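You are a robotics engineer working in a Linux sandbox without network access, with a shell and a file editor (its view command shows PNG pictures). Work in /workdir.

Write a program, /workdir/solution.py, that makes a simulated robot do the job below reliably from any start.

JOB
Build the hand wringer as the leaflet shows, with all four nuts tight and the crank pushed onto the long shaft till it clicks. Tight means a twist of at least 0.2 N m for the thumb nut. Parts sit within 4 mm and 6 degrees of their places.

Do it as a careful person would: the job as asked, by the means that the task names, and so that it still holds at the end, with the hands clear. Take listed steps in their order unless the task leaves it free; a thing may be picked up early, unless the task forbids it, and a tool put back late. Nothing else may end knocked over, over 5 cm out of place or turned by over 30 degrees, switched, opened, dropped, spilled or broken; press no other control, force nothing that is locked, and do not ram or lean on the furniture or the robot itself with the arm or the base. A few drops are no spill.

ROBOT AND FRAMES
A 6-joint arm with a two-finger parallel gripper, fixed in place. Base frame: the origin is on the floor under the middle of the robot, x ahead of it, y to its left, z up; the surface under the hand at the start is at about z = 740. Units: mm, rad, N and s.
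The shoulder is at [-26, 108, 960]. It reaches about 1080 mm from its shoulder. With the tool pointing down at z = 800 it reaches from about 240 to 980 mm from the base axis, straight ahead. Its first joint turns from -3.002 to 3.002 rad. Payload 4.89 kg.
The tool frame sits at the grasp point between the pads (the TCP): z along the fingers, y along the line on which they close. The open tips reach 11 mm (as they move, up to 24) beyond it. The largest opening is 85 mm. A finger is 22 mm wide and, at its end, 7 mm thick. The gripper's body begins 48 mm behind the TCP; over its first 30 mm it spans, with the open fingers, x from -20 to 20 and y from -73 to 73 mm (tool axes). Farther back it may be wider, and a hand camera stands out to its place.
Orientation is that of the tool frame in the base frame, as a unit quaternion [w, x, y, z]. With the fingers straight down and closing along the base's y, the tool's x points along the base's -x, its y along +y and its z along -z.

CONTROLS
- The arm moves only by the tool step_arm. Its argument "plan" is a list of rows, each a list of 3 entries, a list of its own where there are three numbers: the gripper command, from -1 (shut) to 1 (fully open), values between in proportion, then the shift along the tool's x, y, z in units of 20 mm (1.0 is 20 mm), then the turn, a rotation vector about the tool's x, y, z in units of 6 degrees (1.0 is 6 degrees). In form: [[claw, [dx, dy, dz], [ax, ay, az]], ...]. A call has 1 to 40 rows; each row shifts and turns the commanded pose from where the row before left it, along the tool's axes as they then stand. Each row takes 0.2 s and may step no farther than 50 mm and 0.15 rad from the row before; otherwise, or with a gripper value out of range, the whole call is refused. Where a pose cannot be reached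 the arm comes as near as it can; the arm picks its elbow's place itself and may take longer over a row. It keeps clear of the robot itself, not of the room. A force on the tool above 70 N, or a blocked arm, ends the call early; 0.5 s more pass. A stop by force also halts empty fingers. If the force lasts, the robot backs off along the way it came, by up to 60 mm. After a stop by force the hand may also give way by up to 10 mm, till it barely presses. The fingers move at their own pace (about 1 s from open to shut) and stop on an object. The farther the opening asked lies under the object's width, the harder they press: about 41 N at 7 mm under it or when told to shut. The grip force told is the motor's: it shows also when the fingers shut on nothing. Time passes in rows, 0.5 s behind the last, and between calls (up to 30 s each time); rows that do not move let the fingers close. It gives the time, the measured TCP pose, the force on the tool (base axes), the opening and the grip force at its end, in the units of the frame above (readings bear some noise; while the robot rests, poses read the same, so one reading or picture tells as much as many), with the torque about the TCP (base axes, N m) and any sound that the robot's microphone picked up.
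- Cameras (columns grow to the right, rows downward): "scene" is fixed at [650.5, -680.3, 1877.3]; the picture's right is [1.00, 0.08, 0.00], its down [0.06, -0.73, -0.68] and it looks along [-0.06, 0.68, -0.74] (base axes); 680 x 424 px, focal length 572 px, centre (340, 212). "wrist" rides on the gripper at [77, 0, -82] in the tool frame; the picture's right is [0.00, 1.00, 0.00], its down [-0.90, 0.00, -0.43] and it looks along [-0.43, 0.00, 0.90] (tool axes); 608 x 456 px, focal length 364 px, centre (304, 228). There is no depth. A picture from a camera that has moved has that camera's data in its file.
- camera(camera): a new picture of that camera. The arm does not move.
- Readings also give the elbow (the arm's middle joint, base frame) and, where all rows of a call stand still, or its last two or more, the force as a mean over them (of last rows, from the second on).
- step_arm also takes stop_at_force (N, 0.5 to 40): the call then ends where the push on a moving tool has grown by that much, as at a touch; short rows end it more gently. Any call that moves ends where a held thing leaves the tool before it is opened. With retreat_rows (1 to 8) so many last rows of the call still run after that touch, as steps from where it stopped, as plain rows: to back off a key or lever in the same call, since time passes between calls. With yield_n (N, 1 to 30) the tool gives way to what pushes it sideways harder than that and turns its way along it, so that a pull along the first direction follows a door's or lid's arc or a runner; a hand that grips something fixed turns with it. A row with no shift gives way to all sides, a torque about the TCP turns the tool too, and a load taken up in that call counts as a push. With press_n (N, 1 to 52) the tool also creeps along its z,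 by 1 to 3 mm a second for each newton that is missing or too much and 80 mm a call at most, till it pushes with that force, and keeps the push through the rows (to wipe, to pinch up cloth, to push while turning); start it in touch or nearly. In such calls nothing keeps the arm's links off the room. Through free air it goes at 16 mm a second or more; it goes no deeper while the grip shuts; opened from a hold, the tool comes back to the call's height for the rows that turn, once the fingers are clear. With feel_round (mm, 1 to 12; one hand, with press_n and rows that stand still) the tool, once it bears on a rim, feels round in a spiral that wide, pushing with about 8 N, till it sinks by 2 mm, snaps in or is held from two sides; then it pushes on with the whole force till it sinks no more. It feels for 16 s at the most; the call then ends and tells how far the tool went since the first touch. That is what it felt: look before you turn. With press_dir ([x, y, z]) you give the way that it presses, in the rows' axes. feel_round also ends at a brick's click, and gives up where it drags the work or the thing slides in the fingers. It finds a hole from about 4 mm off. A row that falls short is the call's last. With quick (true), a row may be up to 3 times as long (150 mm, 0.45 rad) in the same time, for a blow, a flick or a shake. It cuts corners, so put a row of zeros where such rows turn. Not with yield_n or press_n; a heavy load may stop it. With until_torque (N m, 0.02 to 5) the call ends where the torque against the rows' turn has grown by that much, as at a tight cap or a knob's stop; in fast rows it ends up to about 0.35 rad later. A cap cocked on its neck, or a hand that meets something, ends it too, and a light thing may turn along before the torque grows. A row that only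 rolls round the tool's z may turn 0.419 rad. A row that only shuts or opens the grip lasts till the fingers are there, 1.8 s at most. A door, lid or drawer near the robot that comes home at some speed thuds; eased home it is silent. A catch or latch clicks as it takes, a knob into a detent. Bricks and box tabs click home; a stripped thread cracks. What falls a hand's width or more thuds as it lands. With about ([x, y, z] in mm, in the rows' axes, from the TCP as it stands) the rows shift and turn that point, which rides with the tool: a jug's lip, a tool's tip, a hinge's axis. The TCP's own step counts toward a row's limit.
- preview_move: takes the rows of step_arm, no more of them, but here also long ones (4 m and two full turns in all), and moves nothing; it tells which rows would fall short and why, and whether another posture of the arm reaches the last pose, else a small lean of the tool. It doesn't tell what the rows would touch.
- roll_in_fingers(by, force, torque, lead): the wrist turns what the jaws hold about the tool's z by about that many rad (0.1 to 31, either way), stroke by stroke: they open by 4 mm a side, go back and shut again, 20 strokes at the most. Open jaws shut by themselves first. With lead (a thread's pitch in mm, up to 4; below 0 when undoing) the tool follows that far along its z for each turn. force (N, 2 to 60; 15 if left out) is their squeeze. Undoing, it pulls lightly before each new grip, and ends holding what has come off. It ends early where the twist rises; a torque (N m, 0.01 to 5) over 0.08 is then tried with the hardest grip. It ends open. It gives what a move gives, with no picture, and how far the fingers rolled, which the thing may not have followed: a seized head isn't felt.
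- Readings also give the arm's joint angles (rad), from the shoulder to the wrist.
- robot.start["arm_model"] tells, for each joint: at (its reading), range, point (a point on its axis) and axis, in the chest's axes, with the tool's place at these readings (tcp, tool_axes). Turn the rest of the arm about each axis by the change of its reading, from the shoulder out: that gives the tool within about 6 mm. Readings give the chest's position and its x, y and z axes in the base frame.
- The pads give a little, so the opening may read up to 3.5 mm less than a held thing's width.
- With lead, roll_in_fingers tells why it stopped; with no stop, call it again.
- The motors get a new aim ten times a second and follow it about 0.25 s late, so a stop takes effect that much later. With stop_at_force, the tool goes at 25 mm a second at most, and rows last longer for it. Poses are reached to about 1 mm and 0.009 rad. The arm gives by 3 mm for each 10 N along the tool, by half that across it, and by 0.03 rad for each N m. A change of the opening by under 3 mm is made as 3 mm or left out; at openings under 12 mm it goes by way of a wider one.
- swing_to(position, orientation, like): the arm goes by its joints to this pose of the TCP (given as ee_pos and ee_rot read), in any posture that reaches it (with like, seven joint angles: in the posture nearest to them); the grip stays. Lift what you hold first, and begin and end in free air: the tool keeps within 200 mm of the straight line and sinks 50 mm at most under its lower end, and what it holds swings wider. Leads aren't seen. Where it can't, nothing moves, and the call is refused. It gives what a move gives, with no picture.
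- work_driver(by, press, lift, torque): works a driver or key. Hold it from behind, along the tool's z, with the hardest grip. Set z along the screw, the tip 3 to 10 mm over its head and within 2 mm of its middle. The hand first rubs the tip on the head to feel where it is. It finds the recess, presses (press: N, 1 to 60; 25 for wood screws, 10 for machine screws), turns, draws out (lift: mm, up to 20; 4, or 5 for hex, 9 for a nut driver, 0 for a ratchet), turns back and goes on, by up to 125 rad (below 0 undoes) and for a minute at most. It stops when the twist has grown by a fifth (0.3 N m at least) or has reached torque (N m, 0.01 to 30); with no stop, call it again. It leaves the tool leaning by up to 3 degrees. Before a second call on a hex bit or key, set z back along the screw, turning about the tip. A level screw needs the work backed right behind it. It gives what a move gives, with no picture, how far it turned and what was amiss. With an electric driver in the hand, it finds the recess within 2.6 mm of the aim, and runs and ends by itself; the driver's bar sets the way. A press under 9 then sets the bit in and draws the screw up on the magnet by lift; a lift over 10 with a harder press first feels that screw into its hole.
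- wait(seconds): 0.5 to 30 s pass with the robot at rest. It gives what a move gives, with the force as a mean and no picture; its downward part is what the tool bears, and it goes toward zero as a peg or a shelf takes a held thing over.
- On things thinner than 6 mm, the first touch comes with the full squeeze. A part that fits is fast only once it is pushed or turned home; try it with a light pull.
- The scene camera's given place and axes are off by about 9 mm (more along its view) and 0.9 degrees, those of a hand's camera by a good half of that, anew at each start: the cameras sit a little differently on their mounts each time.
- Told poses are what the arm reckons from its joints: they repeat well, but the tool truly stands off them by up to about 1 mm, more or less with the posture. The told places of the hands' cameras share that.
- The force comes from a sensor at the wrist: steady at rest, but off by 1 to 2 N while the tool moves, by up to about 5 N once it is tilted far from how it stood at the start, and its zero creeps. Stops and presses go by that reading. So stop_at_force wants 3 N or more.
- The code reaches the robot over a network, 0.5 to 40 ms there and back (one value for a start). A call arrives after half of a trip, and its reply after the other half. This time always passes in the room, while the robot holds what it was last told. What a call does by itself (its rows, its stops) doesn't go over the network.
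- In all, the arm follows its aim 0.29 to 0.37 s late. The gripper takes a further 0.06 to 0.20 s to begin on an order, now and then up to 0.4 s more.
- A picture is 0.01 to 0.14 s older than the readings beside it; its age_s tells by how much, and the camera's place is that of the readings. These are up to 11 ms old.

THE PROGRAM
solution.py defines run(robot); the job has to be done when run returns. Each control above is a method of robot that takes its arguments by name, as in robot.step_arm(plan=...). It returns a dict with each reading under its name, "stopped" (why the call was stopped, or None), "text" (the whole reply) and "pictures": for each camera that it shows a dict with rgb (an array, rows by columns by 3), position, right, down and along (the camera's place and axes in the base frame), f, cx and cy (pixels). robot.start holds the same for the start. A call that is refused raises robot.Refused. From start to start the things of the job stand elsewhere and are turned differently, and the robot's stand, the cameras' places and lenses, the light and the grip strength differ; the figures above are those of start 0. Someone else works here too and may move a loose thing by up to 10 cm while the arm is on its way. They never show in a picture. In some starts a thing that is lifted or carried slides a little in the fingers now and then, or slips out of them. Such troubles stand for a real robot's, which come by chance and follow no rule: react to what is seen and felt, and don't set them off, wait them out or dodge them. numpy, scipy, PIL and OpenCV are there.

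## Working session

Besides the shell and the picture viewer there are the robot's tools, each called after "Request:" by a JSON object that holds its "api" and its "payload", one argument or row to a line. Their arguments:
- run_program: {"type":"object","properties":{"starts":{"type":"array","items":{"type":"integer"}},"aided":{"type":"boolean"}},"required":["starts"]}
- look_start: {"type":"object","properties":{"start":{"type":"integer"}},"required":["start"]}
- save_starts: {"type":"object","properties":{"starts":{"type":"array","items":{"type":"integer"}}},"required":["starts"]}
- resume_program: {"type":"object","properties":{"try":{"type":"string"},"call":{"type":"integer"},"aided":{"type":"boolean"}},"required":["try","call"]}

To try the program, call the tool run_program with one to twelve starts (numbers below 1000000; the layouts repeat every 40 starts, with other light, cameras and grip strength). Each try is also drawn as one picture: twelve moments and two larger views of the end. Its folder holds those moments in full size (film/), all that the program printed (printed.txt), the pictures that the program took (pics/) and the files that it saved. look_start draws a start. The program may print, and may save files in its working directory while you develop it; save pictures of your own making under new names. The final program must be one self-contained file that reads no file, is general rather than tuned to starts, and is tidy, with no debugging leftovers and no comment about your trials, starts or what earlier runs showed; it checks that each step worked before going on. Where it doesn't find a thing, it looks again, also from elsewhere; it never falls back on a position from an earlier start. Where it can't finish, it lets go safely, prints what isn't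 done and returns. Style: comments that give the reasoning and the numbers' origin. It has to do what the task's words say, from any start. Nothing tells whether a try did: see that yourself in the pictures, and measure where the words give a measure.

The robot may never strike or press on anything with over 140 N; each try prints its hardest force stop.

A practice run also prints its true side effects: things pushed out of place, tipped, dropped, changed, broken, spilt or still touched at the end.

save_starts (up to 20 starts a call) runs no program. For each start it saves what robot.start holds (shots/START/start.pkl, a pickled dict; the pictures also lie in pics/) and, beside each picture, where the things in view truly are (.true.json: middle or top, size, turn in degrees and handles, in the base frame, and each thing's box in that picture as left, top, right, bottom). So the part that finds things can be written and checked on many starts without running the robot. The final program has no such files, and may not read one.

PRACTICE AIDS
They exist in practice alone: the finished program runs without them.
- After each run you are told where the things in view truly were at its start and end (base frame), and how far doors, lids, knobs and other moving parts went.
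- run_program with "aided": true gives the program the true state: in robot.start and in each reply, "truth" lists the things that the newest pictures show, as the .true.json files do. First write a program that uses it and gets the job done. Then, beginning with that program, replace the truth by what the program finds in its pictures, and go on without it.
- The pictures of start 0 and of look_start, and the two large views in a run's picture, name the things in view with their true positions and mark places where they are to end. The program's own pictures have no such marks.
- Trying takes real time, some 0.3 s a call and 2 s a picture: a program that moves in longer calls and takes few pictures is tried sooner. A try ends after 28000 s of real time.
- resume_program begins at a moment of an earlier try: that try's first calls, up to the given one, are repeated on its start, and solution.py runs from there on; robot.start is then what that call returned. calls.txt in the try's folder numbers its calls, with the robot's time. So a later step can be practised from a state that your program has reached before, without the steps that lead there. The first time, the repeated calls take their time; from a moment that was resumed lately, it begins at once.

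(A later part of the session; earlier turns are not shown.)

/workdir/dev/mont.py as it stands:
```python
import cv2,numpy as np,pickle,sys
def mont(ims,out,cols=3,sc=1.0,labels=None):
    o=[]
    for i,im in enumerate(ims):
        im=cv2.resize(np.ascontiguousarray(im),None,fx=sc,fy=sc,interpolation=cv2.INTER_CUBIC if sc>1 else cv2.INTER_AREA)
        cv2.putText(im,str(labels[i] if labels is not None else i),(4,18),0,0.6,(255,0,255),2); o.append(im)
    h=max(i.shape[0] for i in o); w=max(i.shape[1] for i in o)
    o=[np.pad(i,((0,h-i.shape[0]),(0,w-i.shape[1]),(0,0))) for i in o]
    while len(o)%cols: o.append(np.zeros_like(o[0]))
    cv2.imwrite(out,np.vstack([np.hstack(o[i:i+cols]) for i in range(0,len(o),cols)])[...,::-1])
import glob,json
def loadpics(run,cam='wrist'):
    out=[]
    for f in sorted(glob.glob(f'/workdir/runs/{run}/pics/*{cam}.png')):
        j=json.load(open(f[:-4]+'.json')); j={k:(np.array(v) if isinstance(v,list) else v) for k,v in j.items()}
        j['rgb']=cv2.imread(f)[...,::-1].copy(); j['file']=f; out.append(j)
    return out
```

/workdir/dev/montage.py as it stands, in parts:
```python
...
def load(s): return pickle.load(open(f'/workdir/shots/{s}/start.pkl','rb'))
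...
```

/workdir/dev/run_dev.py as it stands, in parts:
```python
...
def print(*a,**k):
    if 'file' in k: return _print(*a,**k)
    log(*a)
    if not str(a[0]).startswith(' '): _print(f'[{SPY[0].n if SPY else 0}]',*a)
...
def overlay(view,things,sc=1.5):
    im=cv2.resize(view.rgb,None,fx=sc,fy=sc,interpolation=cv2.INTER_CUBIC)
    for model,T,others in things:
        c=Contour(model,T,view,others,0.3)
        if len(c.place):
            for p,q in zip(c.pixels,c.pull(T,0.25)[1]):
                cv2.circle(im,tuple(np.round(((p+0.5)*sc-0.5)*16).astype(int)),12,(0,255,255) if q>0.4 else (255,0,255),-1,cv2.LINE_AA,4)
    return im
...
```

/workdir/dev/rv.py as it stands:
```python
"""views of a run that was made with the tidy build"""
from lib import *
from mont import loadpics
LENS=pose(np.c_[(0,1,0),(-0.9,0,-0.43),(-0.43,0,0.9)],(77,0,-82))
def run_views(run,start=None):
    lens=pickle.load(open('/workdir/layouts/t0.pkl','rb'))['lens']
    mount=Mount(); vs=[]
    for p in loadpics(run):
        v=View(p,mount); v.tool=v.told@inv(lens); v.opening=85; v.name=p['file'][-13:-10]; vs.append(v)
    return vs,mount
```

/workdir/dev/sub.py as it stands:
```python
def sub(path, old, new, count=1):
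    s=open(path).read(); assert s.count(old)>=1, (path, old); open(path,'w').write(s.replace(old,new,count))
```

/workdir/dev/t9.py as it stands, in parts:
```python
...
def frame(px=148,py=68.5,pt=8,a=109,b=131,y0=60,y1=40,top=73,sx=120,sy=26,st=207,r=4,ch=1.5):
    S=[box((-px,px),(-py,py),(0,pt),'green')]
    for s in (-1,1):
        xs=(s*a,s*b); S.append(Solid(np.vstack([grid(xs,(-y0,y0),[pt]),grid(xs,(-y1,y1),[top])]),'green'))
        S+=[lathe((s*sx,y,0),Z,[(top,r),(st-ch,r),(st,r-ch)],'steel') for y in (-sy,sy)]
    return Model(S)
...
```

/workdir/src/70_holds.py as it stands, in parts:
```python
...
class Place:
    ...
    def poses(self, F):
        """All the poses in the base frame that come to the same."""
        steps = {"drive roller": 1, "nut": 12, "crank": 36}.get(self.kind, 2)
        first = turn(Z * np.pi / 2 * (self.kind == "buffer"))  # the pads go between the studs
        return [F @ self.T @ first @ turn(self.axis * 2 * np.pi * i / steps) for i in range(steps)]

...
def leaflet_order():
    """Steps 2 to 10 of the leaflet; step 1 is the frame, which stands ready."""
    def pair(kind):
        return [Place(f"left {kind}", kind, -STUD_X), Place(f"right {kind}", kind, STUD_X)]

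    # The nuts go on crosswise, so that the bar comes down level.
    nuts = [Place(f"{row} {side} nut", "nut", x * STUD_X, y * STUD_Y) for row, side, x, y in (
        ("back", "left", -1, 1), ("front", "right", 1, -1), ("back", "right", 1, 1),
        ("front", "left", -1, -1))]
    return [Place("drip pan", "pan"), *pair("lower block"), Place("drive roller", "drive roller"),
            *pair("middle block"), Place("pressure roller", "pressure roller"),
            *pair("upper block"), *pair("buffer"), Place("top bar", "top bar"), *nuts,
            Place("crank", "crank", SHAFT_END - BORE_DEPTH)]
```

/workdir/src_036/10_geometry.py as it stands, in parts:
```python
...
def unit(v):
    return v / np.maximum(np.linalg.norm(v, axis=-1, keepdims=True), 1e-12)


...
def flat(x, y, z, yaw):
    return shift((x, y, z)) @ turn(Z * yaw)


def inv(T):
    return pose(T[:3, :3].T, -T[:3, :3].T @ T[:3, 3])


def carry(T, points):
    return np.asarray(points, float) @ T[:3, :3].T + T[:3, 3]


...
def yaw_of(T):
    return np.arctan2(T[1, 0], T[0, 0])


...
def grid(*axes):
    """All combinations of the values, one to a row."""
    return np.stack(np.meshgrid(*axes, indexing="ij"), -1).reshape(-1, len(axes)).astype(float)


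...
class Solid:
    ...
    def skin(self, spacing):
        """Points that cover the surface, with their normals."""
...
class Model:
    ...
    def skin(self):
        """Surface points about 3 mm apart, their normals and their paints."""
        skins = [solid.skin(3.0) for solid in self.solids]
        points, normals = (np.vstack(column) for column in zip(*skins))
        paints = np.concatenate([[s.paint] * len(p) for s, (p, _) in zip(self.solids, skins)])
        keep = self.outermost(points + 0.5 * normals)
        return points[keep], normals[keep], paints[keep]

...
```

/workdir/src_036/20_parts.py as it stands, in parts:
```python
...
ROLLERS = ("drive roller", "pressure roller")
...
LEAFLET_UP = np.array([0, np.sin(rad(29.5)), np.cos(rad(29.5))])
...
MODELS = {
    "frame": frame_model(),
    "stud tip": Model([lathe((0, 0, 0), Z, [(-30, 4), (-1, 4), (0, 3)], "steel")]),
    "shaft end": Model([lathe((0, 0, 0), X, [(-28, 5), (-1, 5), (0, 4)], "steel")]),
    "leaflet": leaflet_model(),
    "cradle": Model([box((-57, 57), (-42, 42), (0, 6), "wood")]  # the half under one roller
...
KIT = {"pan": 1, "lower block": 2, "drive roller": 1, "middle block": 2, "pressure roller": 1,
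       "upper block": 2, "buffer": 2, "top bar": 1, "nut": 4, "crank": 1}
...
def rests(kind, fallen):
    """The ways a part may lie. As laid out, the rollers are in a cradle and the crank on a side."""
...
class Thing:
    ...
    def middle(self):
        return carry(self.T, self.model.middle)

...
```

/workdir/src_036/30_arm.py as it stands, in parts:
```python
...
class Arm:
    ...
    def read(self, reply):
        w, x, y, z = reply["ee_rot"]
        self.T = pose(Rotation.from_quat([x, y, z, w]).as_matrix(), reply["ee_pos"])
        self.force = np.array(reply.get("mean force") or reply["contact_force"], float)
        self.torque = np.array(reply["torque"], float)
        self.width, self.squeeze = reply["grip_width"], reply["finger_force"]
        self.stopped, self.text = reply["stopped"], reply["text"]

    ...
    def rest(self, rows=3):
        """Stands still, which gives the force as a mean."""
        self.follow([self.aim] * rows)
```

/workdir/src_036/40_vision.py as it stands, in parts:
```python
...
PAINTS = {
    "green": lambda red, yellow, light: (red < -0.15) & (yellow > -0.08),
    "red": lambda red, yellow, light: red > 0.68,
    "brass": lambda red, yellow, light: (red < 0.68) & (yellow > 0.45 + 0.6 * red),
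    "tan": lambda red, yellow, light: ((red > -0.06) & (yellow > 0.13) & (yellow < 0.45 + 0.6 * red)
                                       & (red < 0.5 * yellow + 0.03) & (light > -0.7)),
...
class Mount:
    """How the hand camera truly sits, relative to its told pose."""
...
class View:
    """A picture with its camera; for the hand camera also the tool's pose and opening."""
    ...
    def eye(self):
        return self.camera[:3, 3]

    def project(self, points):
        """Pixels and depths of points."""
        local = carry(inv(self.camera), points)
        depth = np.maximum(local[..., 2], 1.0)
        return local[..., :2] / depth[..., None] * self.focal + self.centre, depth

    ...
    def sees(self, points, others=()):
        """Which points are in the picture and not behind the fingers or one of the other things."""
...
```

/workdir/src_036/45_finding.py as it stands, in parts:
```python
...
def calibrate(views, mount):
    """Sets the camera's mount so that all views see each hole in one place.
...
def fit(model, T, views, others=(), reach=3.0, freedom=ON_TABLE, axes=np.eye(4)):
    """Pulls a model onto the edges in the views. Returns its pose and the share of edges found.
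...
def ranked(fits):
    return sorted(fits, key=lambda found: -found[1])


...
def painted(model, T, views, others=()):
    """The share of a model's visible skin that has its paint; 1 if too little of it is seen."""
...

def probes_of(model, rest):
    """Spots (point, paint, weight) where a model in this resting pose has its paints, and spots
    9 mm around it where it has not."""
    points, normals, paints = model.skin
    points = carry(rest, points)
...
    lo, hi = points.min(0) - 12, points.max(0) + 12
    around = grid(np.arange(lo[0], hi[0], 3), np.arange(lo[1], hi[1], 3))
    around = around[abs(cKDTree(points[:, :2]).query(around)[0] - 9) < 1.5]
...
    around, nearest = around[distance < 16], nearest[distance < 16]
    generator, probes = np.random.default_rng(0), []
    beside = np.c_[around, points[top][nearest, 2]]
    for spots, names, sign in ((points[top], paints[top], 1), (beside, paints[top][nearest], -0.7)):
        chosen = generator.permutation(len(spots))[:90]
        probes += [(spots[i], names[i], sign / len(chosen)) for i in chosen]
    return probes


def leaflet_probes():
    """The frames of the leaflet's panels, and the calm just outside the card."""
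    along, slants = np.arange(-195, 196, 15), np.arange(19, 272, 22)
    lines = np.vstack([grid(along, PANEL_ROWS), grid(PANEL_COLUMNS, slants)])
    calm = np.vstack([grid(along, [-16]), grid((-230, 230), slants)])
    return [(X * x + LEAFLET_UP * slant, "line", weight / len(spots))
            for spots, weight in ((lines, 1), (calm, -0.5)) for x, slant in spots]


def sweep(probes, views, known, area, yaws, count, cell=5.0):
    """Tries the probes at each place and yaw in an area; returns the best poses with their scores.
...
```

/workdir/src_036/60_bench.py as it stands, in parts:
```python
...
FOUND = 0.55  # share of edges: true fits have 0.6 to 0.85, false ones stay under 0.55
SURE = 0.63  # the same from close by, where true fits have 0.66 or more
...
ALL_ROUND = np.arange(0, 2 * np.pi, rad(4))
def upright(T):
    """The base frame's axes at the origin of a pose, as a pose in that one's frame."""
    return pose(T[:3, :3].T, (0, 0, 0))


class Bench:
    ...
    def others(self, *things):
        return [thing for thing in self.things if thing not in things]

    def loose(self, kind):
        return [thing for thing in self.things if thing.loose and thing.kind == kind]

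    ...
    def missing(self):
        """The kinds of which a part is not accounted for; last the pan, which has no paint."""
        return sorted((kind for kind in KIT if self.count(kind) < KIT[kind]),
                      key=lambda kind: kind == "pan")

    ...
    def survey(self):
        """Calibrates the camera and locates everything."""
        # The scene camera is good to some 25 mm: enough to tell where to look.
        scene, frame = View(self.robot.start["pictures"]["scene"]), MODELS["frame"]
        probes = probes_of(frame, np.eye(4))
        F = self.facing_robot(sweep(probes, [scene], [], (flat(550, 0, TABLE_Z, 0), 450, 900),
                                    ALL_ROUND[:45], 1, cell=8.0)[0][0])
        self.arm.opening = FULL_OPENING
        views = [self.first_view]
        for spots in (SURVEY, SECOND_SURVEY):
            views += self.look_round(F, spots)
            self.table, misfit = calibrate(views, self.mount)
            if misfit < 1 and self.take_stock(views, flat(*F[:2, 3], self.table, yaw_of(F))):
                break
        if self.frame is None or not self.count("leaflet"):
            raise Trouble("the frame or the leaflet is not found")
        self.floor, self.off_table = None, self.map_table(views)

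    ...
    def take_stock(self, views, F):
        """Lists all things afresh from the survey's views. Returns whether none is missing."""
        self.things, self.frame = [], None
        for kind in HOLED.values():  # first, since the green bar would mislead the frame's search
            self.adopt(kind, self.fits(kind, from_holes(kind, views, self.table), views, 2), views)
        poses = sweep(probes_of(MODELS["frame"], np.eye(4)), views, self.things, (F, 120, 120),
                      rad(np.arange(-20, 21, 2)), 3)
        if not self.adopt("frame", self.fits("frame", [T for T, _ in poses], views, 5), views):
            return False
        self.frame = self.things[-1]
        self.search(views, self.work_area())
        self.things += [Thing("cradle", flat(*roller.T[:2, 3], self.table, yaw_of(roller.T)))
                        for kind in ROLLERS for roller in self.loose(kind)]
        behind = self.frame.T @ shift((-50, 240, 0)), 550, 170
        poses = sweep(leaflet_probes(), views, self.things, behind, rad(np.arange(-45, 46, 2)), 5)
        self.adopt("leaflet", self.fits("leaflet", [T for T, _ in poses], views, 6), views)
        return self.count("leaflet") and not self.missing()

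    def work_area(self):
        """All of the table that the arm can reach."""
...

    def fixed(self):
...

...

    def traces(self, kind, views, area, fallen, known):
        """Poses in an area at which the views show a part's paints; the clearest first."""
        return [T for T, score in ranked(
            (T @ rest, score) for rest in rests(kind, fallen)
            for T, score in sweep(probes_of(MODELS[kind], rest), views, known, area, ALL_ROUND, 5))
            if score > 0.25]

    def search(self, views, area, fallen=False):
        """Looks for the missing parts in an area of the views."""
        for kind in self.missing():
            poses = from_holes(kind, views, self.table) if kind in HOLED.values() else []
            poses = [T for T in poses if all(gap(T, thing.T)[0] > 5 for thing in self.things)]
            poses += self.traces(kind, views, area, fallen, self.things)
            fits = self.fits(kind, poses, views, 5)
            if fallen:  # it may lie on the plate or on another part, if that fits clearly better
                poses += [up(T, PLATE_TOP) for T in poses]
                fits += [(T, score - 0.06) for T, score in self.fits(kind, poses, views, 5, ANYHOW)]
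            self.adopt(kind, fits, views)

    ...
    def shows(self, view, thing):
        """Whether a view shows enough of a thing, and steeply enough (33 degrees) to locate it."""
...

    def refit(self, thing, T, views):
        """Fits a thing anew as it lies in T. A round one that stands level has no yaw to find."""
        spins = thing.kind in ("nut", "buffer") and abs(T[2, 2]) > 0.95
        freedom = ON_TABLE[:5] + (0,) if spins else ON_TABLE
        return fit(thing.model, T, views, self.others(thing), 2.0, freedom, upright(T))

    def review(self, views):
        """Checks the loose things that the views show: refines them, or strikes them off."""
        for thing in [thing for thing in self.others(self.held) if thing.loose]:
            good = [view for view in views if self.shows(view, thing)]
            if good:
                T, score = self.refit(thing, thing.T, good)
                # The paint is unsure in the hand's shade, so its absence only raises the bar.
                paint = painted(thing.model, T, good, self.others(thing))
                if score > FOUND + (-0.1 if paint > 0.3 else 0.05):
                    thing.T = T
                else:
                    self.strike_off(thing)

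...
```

```bash
cd /workdir/dev && export OMP_NUM_THREADS=1 OPENBLAS_NUM_THREADS=1 && cat > ev.py <<'E'
"""survey on all saved tries, against the truth"""
from rv import *
import os
RUNS=[r for r in sorted(os.listdir('/workdir/runs')) if r[:3] in ('010','022','023','026','028','035','036','037','038','039','040','041','042')]
def bench(run):
    s=int(run.split('start')[1]); d=pickle.load(open(f'/workdir/layouts/t{s%40}.pkl','rb'))
    lens=d['lens']; mount=Mount(); vs=[]
    for f in sorted(glob.glob(f'/workdir/runs/{run}/pics/*wrist.png'))[:9]:
        j=json.load(open(f[:-4]+'.json')); j['rgb']=cv2.imread(f)[...,::-1].copy()
        v=View(j,mount); v.tool=v.told@inv(lens); v.opening=85; vs.append(v)
    b=Bench.__new__(Bench); b.held=None; b.table,mis=calibrate(vs,mount)
    F=[T for k,T,l in d['things'] if k=='frame'][0]
    return b,vs,flat(*F[:2,3],b.table,yaw_of(F)),d,mis
def error(t,d):
    T=min((T for k,T,l in d['things'] if k==t.kind),key=lambda T:np.linalg.norm(T[:2,3]-t.T[:2,3]))
    a=(np.degrees(yaw_of(t.T)-yaw_of(T))+90)%180-90
    return np.linalg.norm(T[:2,3]-t.T[:2,3]),0 if t.kind in('nut','buffer') else abs(a)
if __name__=='__main__':
  for run in RUNS[int(sys.argv[1])::2]:
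    t=time.process_time(); b,vs,F,d,mis=bench(run); ok=b.take_stock(vs,F)
    E=[(t.kind,*error(t,d)) for t in b.things if t.loose and t.kind!='crank']
    print(run,round(mis,2),bool(ok),b.missing(),[(k,round(e,1),round(a,1)) for k,e,a in E if e>3 or a>1.6],round(time.process_time()-t),flush=True)
E
(python ev.py 0 > /tmp/a.txt 2>&1 & python ev.py 1 > /tmp/b.txt 2>&1; wait; cat /tmp/a.txt /tmp/b.txt | sed 's/np.float64//g' | sort)
```

```text
010_start0 0.31 True [] [] 7
010_start12 0.24 True [] [] 7
010_start13 0.37 True [] [] 6
010_start16 0.31 True [] [] 6
010_start26 0.26 True [] [] 6
010_start29 0.29 True [] [] 6
010_start3 0.22 True [] [] 6
010_start30 0.2 True [] [] 6
010_start34 0.23 True [] [] 6
010_start37 0.25 False [] [] 6
010_start4 0.32 True [] [] 6
010_start6 0.29 True [] [] 6
022_start1 0.31 True [] [] 7
022_start2 0.24 True [] [] 7
022_start3 0.27 True [] [] 7
022_start7 0.45 True [] [('pan', (3.6), (0.4))] 7
023_start45 0.25 True [] [] 7
023_start53 0.23 True [] [] 7
023_start56 0.41 True [] [] 6
023_start57 0.32 True [] [] 7
023_start58 0.33 True [] [('buffer', (3.0), 0)] 6
023_start61 0.33 True [] [] 6
023_start62 0.25 True [] [] 6
023_start66 0.3 True [] [('nut', (3.1), 0), ('pan', (3.4), (0.1))] 6
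023_start69 0.34 True [] [] 6
023_start70 0.28 True [] [] 6
023_start76 0.26 True [] [] 7
023_start77 0.23 True [] [] 6
026_start101 0.25 True [] [] 6
026_start109 0.27 True [] [] 7
026_start110 0.33 True [] [] 7
026_start116 0.31 True [] [] 7
026_start52 0.32 True [] [] 7
026_start93 0.25 True [] [] 7
026_start96 0.31 True [] [] 7
026_start98 0.2 True [] [] 7
028_start121 0.22 True [] [] 7
028_start124 0.29 True [] [] 7
028_start127 0.3 True [] [] 6
028_start130 0.28 True [] [] 6
028_start133 0.28 True [] [] 6
028_start136 0.29 True [] [] 6
035_start140 0.32 True [] [] 7
035_start141 0.18 True [] [] 7
035_start142 0.25 True [] [] 7
035_start143 0.31 True [] [] 7
035_start144 0.29 True [] [] 7
035_start145 0.26 False ['crank'] [('nut', (142.6), 0)] 8
035_start146 0.49 True [] [] 7
035_start147 0.37 True [] [] 8
036_start148 0.31 True [] [] 7
036_start149 0.3 True [] [] 7
036_start150 0.21 True [] [] 7
036_start151 0.24 True [] [] 7
036_start152 0.28 True [] [] 7
036_start153 0.32 True [] [] 7
036_start154 0.68 True [] [] 6
036_start155 0.28 True [] [] 6
036_start156 0.26 True [] [] 7
036_start157 0.3 True [] [] 7
```

```bash
cd /workdir/dev && export OMP_NUM_THREADS=1 OPENBLAS_NUM_THREADS=1 && cat > t60.py <<'E'
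from ev import *
def outline_probes(model, rest, off=14):
    place, _, first, second, _, _ = model.edges
    points = carry(rest, model.skin[0])
    edge = carry(rest, place[(first @ rest[2, :3] > 0.05) != (second @ rest[2, :3] > 0.05)])
    lo, hi = points.min(0) - off-3, points.max(0) + off+3
    around = grid(np.arange(lo[0], hi[0], 3), np.arange(lo[1], hi[1], 3))
    distance, nearest = cKDTree(edge[:, :2]).query(around)
    calm = np.c_[around, edge[nearest, 2]][abs(distance - off) < 1.5]
    generator, probes = np.random.default_rng(0), []
    for spots, sign in ((edge, 1), (calm, -0.7)):
        chosen = generator.permutation(len(spots))[:90]
        probes += [(spots[i], "line", sign / len(chosen)) for i in chosen]
    return probes
if __name__=='__main__':
  out=[]
  for run in RUNS[int(sys.argv[1])::2][6:]:
    b,vs,F,d,mis=bench(run); ok=b.take_stock(vs,F); line=run
    for kind in ('pressure roller','drive roller','pan','middle block'):
        if not b.loose(kind): continue
        th=b.loose(kind)[0]; rest=rests(kind,False)[0]; m=MODELS[kind]; known=b.others(th)
        known=[k for k in known if k.kind!='cradle'] if kind in ROLLERS and hash(run)%2 else known
        P,O=probes_of(m,rest),outline_probes(m,rest); line+=f' | {kind[:4]}'
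        for name,pr in (('P',P),('O',O),('S',[(p,n,w/2) for p,n,w in P+O])):
            c=sweep(pr,vs,known,b.work_area(),ALL_ROUND,6)
            good=[np.linalg.norm((T@rest-th.T)[:2,3])<(16 if kind=='drive roller' else 9) and abs(np.sin(yaw_of(T)-yaw_of(th.T)))<0.12 for T,s in c]
            r=good.index(True) if any(good) else -1; false=max([s for (T,s) in c if np.linalg.norm((T@rest-th.T)[:2,3])>60],default=0)
            line+=f' {name}{r} {c[r][1] if r>=0 else 0:.2f}/{false:.2f}'; out.append((run,kind,name,r,c[r][1] if r>=0 else 0,false))
    print(line,flush=True)
  pickle.dump(out,open(f'/tmp/p{sys.argv[1]}.pkl','wb'))
E
(python t60.py 0 > /tmp/a.txt 2>&1 & python t60.py 1 > /tmp/b.txt 2>&1; wait; cat /tmp/a.txt /tmp/b.txt | sort | tail -12)
python - <<'E'
import pickle,numpy as np
o=[x for i in (0,1) for x in pickle.load(open(f'/tmp/p{i}.pkl','rb'))]
for k in ('pressure roller','drive roller','pan','middle block'):
    for n in 'POS':
        r=np.array([x[3:] for x in o if x[1]==k and x[2]==n]); print(k,n,len(r),'missed',(r[:,0]<0).sum(),'not first',(r[:,0]>0).sum(),'score pct',np.round(np.percentile(r[:,1],[0,10,50]),2),'margin',np.round(np.percentile(r[:,1]-r[:,2],[0,10,50]),2))
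E
```

```text
035_start146 | pres P-1 0.00/0.40 O0 0.50/0.33 S0 0.40/0.26 | driv P0 0.34/0.25 O0 0.55/0.37 S0 0.41/0.19 | pan P0 0.69/0.36 O0 0.72/0.37 S0 0.69/0.34 | midd P2 0.62/0.63 O0 0.86/0.00 S0 0.72/0.39
035_start147 | pres P0 0.79/0.00 O0 0.61/0.28 S0 0.68/0.00 | driv P0 0.84/0.00 O0 0.78/0.33 S0 0.78/0.00 | pan P0 0.73/0.39 O0 0.71/0.00 S0 0.71/0.34 | midd P0 0.63/0.00 O0 0.86/0.00 S0 0.74/0.00
036_start148 | pres P0 0.75/0.00 O0 0.66/0.36 S0 0.68/0.00 | driv P0 0.84/0.00 O0 0.67/0.38 S0 0.72/0.00 | pan P0 0.69/0.48 O0 0.71/0.46 S0 0.68/0.45 | midd P2 0.64/0.67 O0 0.81/0.69 S0 0.72/0.00
036_start149 | pres P-1 0.00/0.55 O0 0.55/0.32 S0 0.39/0.31 | driv P0 0.34/0.25 O0 0.57/0.37 S0 0.43/0.19 | pan P0 0.67/0.37 O0 0.66/0.39 S0 0.65/0.35 | midd P0 0.67/0.57 O0 0.80/0.53 S0 0.73/0.42
036_start150 | pres P-1 0.00/0.45 O0 0.50/0.35 S0 0.39/0.34 | driv P0 0.37/0.27 O0 0.54/0.34 S0 0.44/0.17 | pan P0 0.79/0.40 O0 0.75/0.37 S0 0.77/0.38 | midd P0 0.62/0.50 O0 0.80/0.49 S0 0.68/0.00
036_start151 | pres P0 0.62/0.00 O0 0.68/0.34 S0 0.64/0.00 | driv P0 0.88/0.00 O0 0.71/0.35 S0 0.76/0.00 | pan P0 0.70/0.49 O0 0.73/0.46 S0 0.71/0.44 | midd P2 0.63/0.66 O0 0.83/0.60 S0 0.72/0.00
036_start152 | pres P-1 0.00/0.61 O0 0.71/0.36 S0 0.63/0.37 | driv P0 0.81/0.00 O0 0.81/0.35 S0 0.78/0.00 | pan P0 0.75/0.00 O0 0.72/0.00 S0 0.73/0.00 | midd P0 0.64/0.42 O0 0.71/0.47 S0 0.67/0.00
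036_start153 | pres P0 0.82/0.00 O0 0.74/0.36 S0 0.75/0.00 | driv P0 0.86/0.00 O0 0.69/0.36 S0 0.77/0.00 | pan P0 0.74/0.40 O0 0.76/0.40 S0 0.75/0.37 | midd P0 0.68/0.00 O0 0.80/0.45 S0 0.73/0.00
036_start154 | pres P0 0.83/0.00 O0 0.72/0.32 S0 0.75/0.00 | driv P0 0.84/0.00 O0 0.71/0.34 S0 0.77/0.00 | pan P0 0.70/0.38 O0 0.71/0.40 S0 0.69/0.36 | midd P0 0.65/0.00 O0 0.79/0.51 S0 0.72/0.00
036_start155 | pres P-1 0.00/0.45 O0 0.54/0.36 S0 0.39/0.29 | driv P0 0.33/0.29 O0 0.58/0.38 S0 0.43/0.19 | pan P0 0.70/0.46 O0 0.74/0.44 S0 0.71/0.42 | midd P0 0.69/0.39 O0 0.82/0.60 S0 0.74/0.00
036_start156 | pres P-1 0.00/0.42 O0 0.57/0.38 S0 0.43/0.26 | driv P0 0.35/0.26 O0 0.63/0.36 S0 0.47/0.19 | pan P0 0.73/0.37 O0 0.71/0.35 S0 0.72/0.34 | midd P0 0.62/0.60 O0 0.73/0.55 S0 0.66/0.00
036_start157 | pres P-1 0.00/0.45 O0 0.57/0.34 S0 0.40/0.28 | driv P0 0.34/0.26 O0 0.65/0.33 S0 0.47/0.18 | pan P0 0.73/0.35 O0 0.73/0.34 S0 0.73/0.34 | midd P0 0.66/0.62 O0 0.82/0.58 S0 0.74/0.00
pressure roller P 48 missed 24 not first 7 score pct [0.   0.   0.18] margin [-0.64 -0.56 -0.09]
pressure roller O 48 missed 0 not first 0 score pct [0.46 0.5  0.58] margin [0.05 0.14 0.24]
pressure roller S 48 missed 1 not first 1 score pct [0.   0.38 0.49] margin [-0.39  0.04  0.19]
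drive roller P 48 missed 1 not first 0 score pct [0.   0.33 0.41] margin [-0.46  0.07  0.1 ]
drive roller O 48 missed 0 not first 0 score pct [0.52 0.56 0.63] margin [0.14 0.19 0.26]
drive roller S 48 missed 0 not first 0 score pct [0.41 0.43 0.5 ] margin [0.18 0.24 0.45]
pan P 48 missed 0 not first 0 score pct [0.66 0.68 0.73] margin [0.21 0.26 0.35]
pan O 48 missed 0 not first 0 score pct [0.65 0.68 0.72] margin [0.24 0.27 0.35]
pan S 48 missed 0 not first 0 score pct [0.65 0.68 0.72] margin [0.23 0.29 0.37]
middle block P 48 missed 0 not first 6 score pct [0.5  0.59 0.64] margin [-0.03  0.    0.16]
middle block O 48 missed 2 not first 0 score pct [0.   0.71 0.79] margin [-0.45  0.13  0.25]
middle block S 48 missed 0 not first 0 score pct [0.62 0.66 0.71] margin [0.23 0.3  0.69]
```

```bash
cd /workdir/dev && export OMP_NUM_THREADS=1 OPENBLAS_NUM_THREADS=1 && python - <<'E'
from sub import sub
p='../src/45_finding.py'
s=open(p).read()
a=s.index("def probes_of(model, rest):"); b=s.index("def leaflet_probes():")
s=s[:a]+'''def spots_off(points, distance):
    """Spots at a distance from the points as seen from above, and the nearest point's index."""
    lo, hi = points.min(0) - distance - 3, points.max(0) + distance + 3
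    spots = grid(np.arange(lo[0], hi[0], 3), np.arange(lo[1], hi[1], 3))
    apart, nearest = cKDTree(points[:, :2]).query(spots)
    keep = abs(apart - distance) < 1.5
    return spots[keep], nearest[keep]


def some_probes(spots, paints, weight):
    """Probes (point, paint, weight) at up to 90 of the spots, which share the weight."""
    chosen = np.random.default_rng(0).permutation(len(spots))[:90]
    return [(spots[i], paints[i], weight / len(chosen)) for i in chosen]


def paint_probes(model, rest):
    """Where a model in this resting pose has its paints, and 9 mm around it where it has not."""
    points, normals, paints = model.skin
    points = carry(rest, points)
    top = (normals @ rest[2, :3] > 0.5) & np.isin(paints, list(PAINTS) + ["line"])
    around = spots_off(points, 9)[0]
    distance, nearest = cKDTree(points[top, :2]).query(around)
    around, nearest = around[distance < 16], nearest[distance < 16]
    return (some_probes(points[top], paints[top], 1)
            + some_probes(np.c_[around, points[top][nearest, 2]], paints[top][nearest], -0.7))


def outline_probes(model, rest):
    """The model's outline from above, and the calm 14 mm off it. These need no colour, which is
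    of little use where a grey part lies in shade."""
    place, _, first, second, _, _ = model.edges
    outline = carry(rest, place[(first @ rest[2, :3] > 0.05) != (second @ rest[2, :3] > 0.05)])
    calm, nearest = spots_off(outline, 14)
    return (some_probes(outline, ["line"] * len(outline), 1)
            + some_probes(np.c_[calm, outline[nearest, 2]], ["line"] * len(calm), -0.7))


'''+s[b:]
open(p,'w').write(s)
p='../src/60_bench.py'
sub(p,'probes = probes_of(frame, np.eye(4))','probes = paint_probes(frame, np.eye(4))')
sub(p,'poses = sweep(probes_of(MODELS["frame"], np.eye(4)), views','poses = sweep(paint_probes(MODELS["frame"], np.eye(4)), views')
sub(p,'''    def traces(self, kind, views, area, fallen, known):
        """Poses in an area at which the views show a part's paints; the clearest first."""
        return [T for T, score in ranked(
            (T @ rest, score) for rest in rests(kind, fallen)
            for T, score in sweep(probes_of(MODELS[kind], rest), views, known, area, ALL_ROUND, 5))
            if score > 0.25]
''','''    def traces(self, kind, views, area, fallen, known, probes=paint_probes):
        """Poses in an area at which the views match a part's probes; the clearest first."""
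        if kind in ROLLERS:  # a cradle explains nothing of what lies in it
            known = [thing for thing in known if thing.kind != "cradle"]
        return [T for T, score in ranked(
            (T @ rest, score) for rest in rests(kind, fallen)
            for T, score in sweep(probes(MODELS[kind], rest), views, known, area, ALL_ROUND, 5))
            if score > 0.25]
''')
sub(p,'''            poses += self.traces(kind, views, area, fallen, self.things)
''','''            poses += self.traces(kind, views, area, fallen, self.things)
            poses += self.traces(kind, views, area, fallen, self.things, outline_probes)[:4]
''')
sub(p,'''    def refit(self, thing, T, views):
''','''    def refit(self, thing, T, views, reach=2.0):
''')
sub(p,"return fit(thing.model, T, views, self.others(thing), 2.0, freedom, upright(T))","return fit(thing.model, T, views, self.others(thing), reach, freedom, upright(T))")
sub(p,'''                T, score = self.refit(thing, thing.T, good)
''','''                T, score = self.refit(thing, thing.T, good)
                if score < SURE:  # the fit from afar may have taken a shadow for an edge
                    wider, its_score = self.refit(thing, thing.T, good, 6.0)
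                    if its_score > max(score + 0.05, FOUND):
                        T, score = wider, its_score
''')
E
grep -l probes_of *.py; grep -n probes_of ../src/*; cat askew.py | head -50
```

```text
mklayouts.py
t11.py
t5.py
t53.py
t60.py
t7.py
t8.py
t9.py
from dry import *
import lib
lib.fit=eval('None')
for f in ('45_finding',): exec(compile(open(f'/workdir/src/{f}.py').read(),f,'exec'),lib.__dict__)
CASES=[('028_start121',5,(30,31,32),'middle block',(-56,96)),('028_start133',2,(23,24,25),'lower block',(96,0)),('028_start136',2,(20,21,22),'lower block',(-30,31)),('028_start130',0,(12,13,14),'pan',(0,0)),('028_start127',0,(10,11,12),'pan',(0,0))]
def case(i):
    r,st,ns,kind,xy=CASES[i]
    b=blank(pickle.load(open(f'/workdir/runs/{r}/state{st}.pkl','rb'))); vs=[load_view(r,n) for n in ns]
    d=pickle.load(open(f'/workdir/runs/{r}/state{st}.pkl','rb'))
    for p,j in zip(b.places,d['places']): p.thing=None if j is None else b.things[j]
    if r.endswith('136'):
        t=b.places[1].thing; t.loose=True; t.T=b.frame.T@flat(-83,-193,0,0); t.T=[x for x in load_things(r,1) if x.kind==kind and gap(x.T,t.T)[0]<20][0].T; b.places[1].thing=None
    else:
        for t in b.loose(kind): b.things.remove(t)
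    for t in b.things:
        if t.kind=='pan' and not t.loose: t.model=MODELS['open pan']
    return b,vs,kind,(shift(carry(b.frame.T,(*xy,0))),220,220)
if __name__=='__main__':
    ims=[]; out=[]
    for i in range(len(CASES)):
        b,vs,kind,area=case(i); old=list(b.things); t=time.process_time()
        b.search_askew(vs,area); new=[t for t in b.things if t not in old]
        print(CASES[i][0],[(t.kind,np.round((inv(b.frame.T)@t.T)[:3,3]),round(np.degrees(np.arccos(min(t.T[2,2],1)))),round(lib.fit(t.model,t.T,vs,b.fixed(),1,(0,)*6)[1],2)) for t in new],round(time.process_time()-t,1))
        out.append([(t.kind,t.T) for t in new])
        ims+=[overlay(v,new,1,b.fixed()) for v in vs]
    mont(ims,'/workdir/view/a.png',3); pickle.dump(out,open('askew.pkl','wb'))
```

```bash
cd /workdir/dev && export OMP_NUM_THREADS=1 OPENBLAS_NUM_THREADS=1 && cat > t61.py <<'E'
"""each kind struck off and searched again; then one part too many is searched, which must not be found"""
from ev import *
import lib
for run in RUNS[int(sys.argv[1])::2][-int(sys.argv[2]):]:
    b,vs,F,d,mis=bench(run); ok=b.take_stock(vs,F); t=time.process_time()
    E=[(t.kind,*error(t,d)) for t in b.things if t.loose and t.kind!='crank']
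    line=f"{run} {bool(ok)} {[(k,round(float(e),1),round(float(a),1)) for k,e,a in E if e>3 or a>1.6]}"
    for kind in KIT:
        if not b.loose(kind) or b.missing(): continue
        th=b.loose(kind)[0]; old=list(b.things); b.things.remove(th); area=(flat(*th.middle[:2],b.table,0),220,220)
        views=sorted(vs,key=lambda v:-b.shows(v,th)-unit(v.eye-th.middle)[2])[:3]
        b.search(views,area,fallen=True); new=[x for x in b.things if x not in old]
        if len(new)!=1 or np.linalg.norm(new[0].middle-th.middle)>3: line+=f' MISS {kind} {[(np.round(x.middle-th.middle),round(float(x.T[2,2]),2)) for x in new]}'
        b.things=list(old); KIT[kind]+=1; b.search(views,(b.frame.T,400,260),fallen=True); KIT[kind]-=1
        line+=''.join(f' FALSE {kind} {np.round(carry(inv(b.frame.T),x.middle))}' for x in b.things if x not in old); b.things=old
    print(line,round(time.process_time()-t),flush=True)
E
(python t61.py 0 9 > /tmp/a.txt 2>&1 & python t61.py 1 9 > /tmp/b.txt 2>&1; wait; cat /tmp/a.txt /tmp/b.txt | sort)
```

```text
                                 ^^^^^^^^^^^^^^
                                 ^^^^^^^^^^^^^^
          ~~~~~~^^^^^^^^^^^^^^^^^^^^^^^^^^^^^^^^^^^^^^^^^^^^^^^^^^^^^^^^^
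          ~~~~~~^^^^^^^^^^^^^^^^^^^^^^^^^^^^^^^^^^^^^^^^^^^^^^^^^^^^^^^^^
    views=sorted(vs,key=lambda v:-b.shows(v,th)-unit(v.eye-th.middle)[2])[:3]
    views=sorted(vs,key=lambda v:-b.shows(v,th)-unit(v.eye-th.middle)[2])[:3]
    views=sorted(vs,key=lambda v:-b.shows(v,th)-unit(v.eye-th.middle)[2])[:3]
    views=sorted(vs,key=lambda v:-b.shows(v,th)-unit(v.eye-th.middle)[2])[:3]
  File "/workdir/dev/t61.py", line 11, in <lambda>
  File "/workdir/dev/t61.py", line 11, in <lambda>
  File "/workdir/dev/t61.py", line 11, in <module>
  File "/workdir/dev/t61.py", line 11, in <module>
Traceback (most recent call last):
Traceback (most recent call last):
TypeError: The numpy boolean negative, the `-` operator, is not supported, use the `~` operator or the logical_not function instead.
TypeError: The numpy boolean negative, the `-` operator, is not supported, use the `~` operator or the logical_not function instead.
```

```bash
cd /workdir/dev && export OMP_NUM_THREADS=1 OPENBLAS_NUM_THREADS=1 && sed -i 's/-b.shows(v,th)/-float(b.shows(v,th))/' t61.py && (python t61.py 0 9 > /tmp/a.txt 2>&1 & python t61.py 1 9 > /tmp/b.txt 2>&1; wait; cat /tmp/a.txt /tmp/b.txt | sort)
```

```text
035_start140 True [] 34
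035_start141 True [] 33
035_start142 True [] 37
035_start143 True [] 36
035_start144 True [] 38
035_start145 False [('nut', 142.4, 0.0)] 0
035_start146 True [] 36
035_start147 True [] 35
036_start148 True [] FALSE nut [-57. 259.  13.] 37
036_start149 True [] 36
036_start150 True [] 35
036_start151 True [] FALSE nut [-169.  267.   27.] 35
036_start152 True [] 34
036_start153 True [] 33
036_start154 True [] 36
036_start155 True [] 35
036_start156 True [] 33
036_start157 True [] 34
```

```bash
cd /workdir/dev && export OMP_NUM_THREADS=1 OPENBLAS_NUM_THREADS=1 && cat > t62.py <<'E'
from ev import *
ims=[];lab=[]
def crop(v,th,b):
    im=overlay(v,[th],2,b.fixed()); c=(v.project(th.middle)[0]*2).astype(int); im=np.pad(im,((150,150),(150,150),(0,0))); return im[c[1]:c[1]+300,c[0]:c[0]+300]
for run,kind in (('036_start148','nut'),('036_start151','nut')):
    b,vs,F,d,mis=bench(run); ok=b.take_stock(vs,F); th=b.loose(kind)[0]; old=list(b.things)
    views=sorted(vs,key=lambda v:-float(b.shows(v,th))-unit(v.eye-th.middle)[2])[:3]
    KIT[kind]+=1; b.search(views,(b.frame.T,400,260),fallen=True); KIT[kind]-=1
    x=[x for x in b.things if x not in old][0]; L=[t for t in b.things if t.kind=='leaflet'][0]
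    print(run,'in leaflet axes',np.round(carry(inv(L.T),x.middle)),'seen',[round(v.sees(carry(x.T,x.model.skin[0]),b.fixed()).mean(),2) for v in views],fit(x.model,x.T,views,b.fixed(),1)[1],painted(x.model,x.T,views,b.fixed()))
    for v in views:
        if v.sees(x.middle[None]).all(): ims.append(crop(v,x,b)); lab.append(run[-3:])
b,vs,F,d,mis=bench('035_start145'); b.take_stock(vs,F)
x=max(b.loose('nut'),key=lambda t:error(t,d)[0]); print(np.round(carry(inv(F),x.middle)),[np.round(carry(inv(F),T[:3,3])) for k,T,l in d['things'] if k in('nut','crank')])
for v in vs:
    if v.sees(x.middle[None]).all(): ims.append(crop(v,x,b)); lab.append('145')
mont(ims,'/workdir/view/a.png',4,1,lab)
E
python t62.py
```

```text
036_start148 in leaflet axes [266.  48.  13.] seen [np.float64(0.56), np.float64(0.0), np.float64(0.0)] 0.6400880148352119 0.7869591
036_start151 in leaflet axes [223.  36.  27.] seen [np.float64(0.0), np.float64(0.98), np.float64(0.0)] 0.676524238104766 0.6270393
[ 297. -102.    8.] [array([ 112., -180.,   -0.]), array([  61., -134.,   -0.]), array([ 374., -221.,   -0.]), array([288., 113.,  -0.]), array([275., -95.,  11.])]
```

View /workdir/view/a.png

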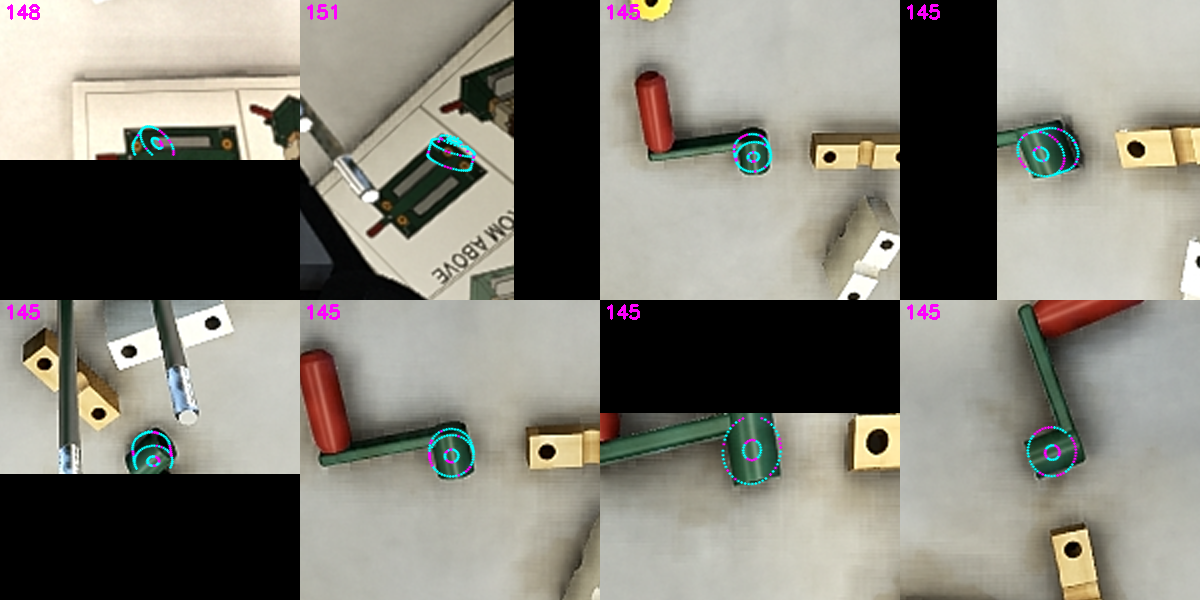

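```bash
cd /workdir/dev && export OMP_NUM_THREADS=1 OPENBLAS_NUM_THREADS=1 && cat > t63.py <<'E'
from ev import *
out=[]
for run in RUNS[int(sys.argv[1])::2]:
    b,vs,F,d,mis=bench(run); ok=b.take_stock(vs,F)
    L=[t for t in b.things if t.kind=='leaflet']; G=[T for k,T,l in d['things'] if k=='leaflet']
    f=lambda T:(np.round((inv(F)@T)[:2,3]).tolist(),round(np.degrees(yaw_of(inv(F)@T))))
    sc=View(loadpics(run,'scene')[0]); im=sc.rgb.copy()
    if L:
        P=carry(L[0].T,[X*x+LEAFLET_UP*h for x,h in ((-210,0),(210,0),(210,305),(-210,305))]); px=sc.project(P)[0]
        cv2.polylines(im,[px.astype(np.int32)],True,(255,0,255),1); c=px.mean(0).astype(int)
    else: c=np.array([340,212])
    im=np.pad(im,((110,110),(110,110),(0,0)))[c[1]:c[1]+220,c[0]:c[0]+220]
    out.append((run,im,[(t.kind,t.T) for t in b.things]))
    print(run,L and f(L[0].T),G and f(G[0]),flush=True)
pickle.dump(out,open(f'/tmp/l{sys.argv[1]}.pkl','wb'))
E
(python t63.py 0 > /tmp/a.txt 2>&1 & python t63.py 1 > /tmp/b.txt 2>&1; wait; cat /tmp/a.txt /tmp/b.txt | sort | tail -22)
python - <<'E'
from lib import *
o=sorted([x for i in (0,1) for x in pickle.load(open(f'/tmp/l{i}.pkl','rb'))],key=lambda x:x[0])
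mont([x[1] for x in o],'/workdir/view/a.png',10,0.62,[x[0].split('start')[1] for x in o])
E
```

```text
028_start127 ([-332.0, 195.0], 0) ([-330.0, 206.0], -2)
028_start130 ([-309.0, 231.0], -6) ([-314.0, 242.0], -7)
028_start133 ([-295.0, 205.0], -17) ([-295.0, 208.0], -17)
028_start136 ([-233.0, 200.0], -12) ([-223.0, 198.0], -12)
035_start140 ([-334.0, 215.0], -3) ([-336.0, 221.0], -4)
035_start141 ([-257.0, 220.0], -3) ([-250.0, 221.0], -3)
035_start142 ([-230.0, 215.0], -12) ([-226.0, 220.0], -12)
035_start143 ([-279.0, 239.0], 7) ([-280.0, 237.0], 8)
035_start144 ([-251.0, 233.0], 3) ([-254.0, 237.0], 3)
035_start145 ([-280.0, 190.0], -2) ([-275.0, 195.0], -3)
035_start146 ([-251.0, 197.0], -10) ([-241.0, 200.0], -11)
035_start147 ([-328.0, 180.0], 4) ([-327.0, 184.0], 4)
036_start148 ([-326.0, 213.0], -1) ([-214.0, 217.0], -2)
036_start149 ([-202.0, 218.0], 5) ([-196.0, 229.0], 5)
036_start150 ([-319.0, 178.0], -15) ([-318.0, 183.0], -15)
036_start151 ([-373.0, 174.0], 15) ([-274.0, 203.0], 16)
036_start152 ([-344.0, 187.0], -4) ([-335.0, 194.0], -5)
036_start153 ([-229.0, 204.0], -3) ([-227.0, 207.0], -3)
036_start154 ([-310.0, 209.0], -10) ([-303.0, 215.0], -9)
036_start155 ([-358.0, 177.0], 14) ([-250.0, 206.0], 13)
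036_start156 ([-253.0, 241.0], -2) ([-247.0, 255.0], -4)
036_start157 ([-261.0, 212.0], 2) ([-262.0, 213.0], 2)
```

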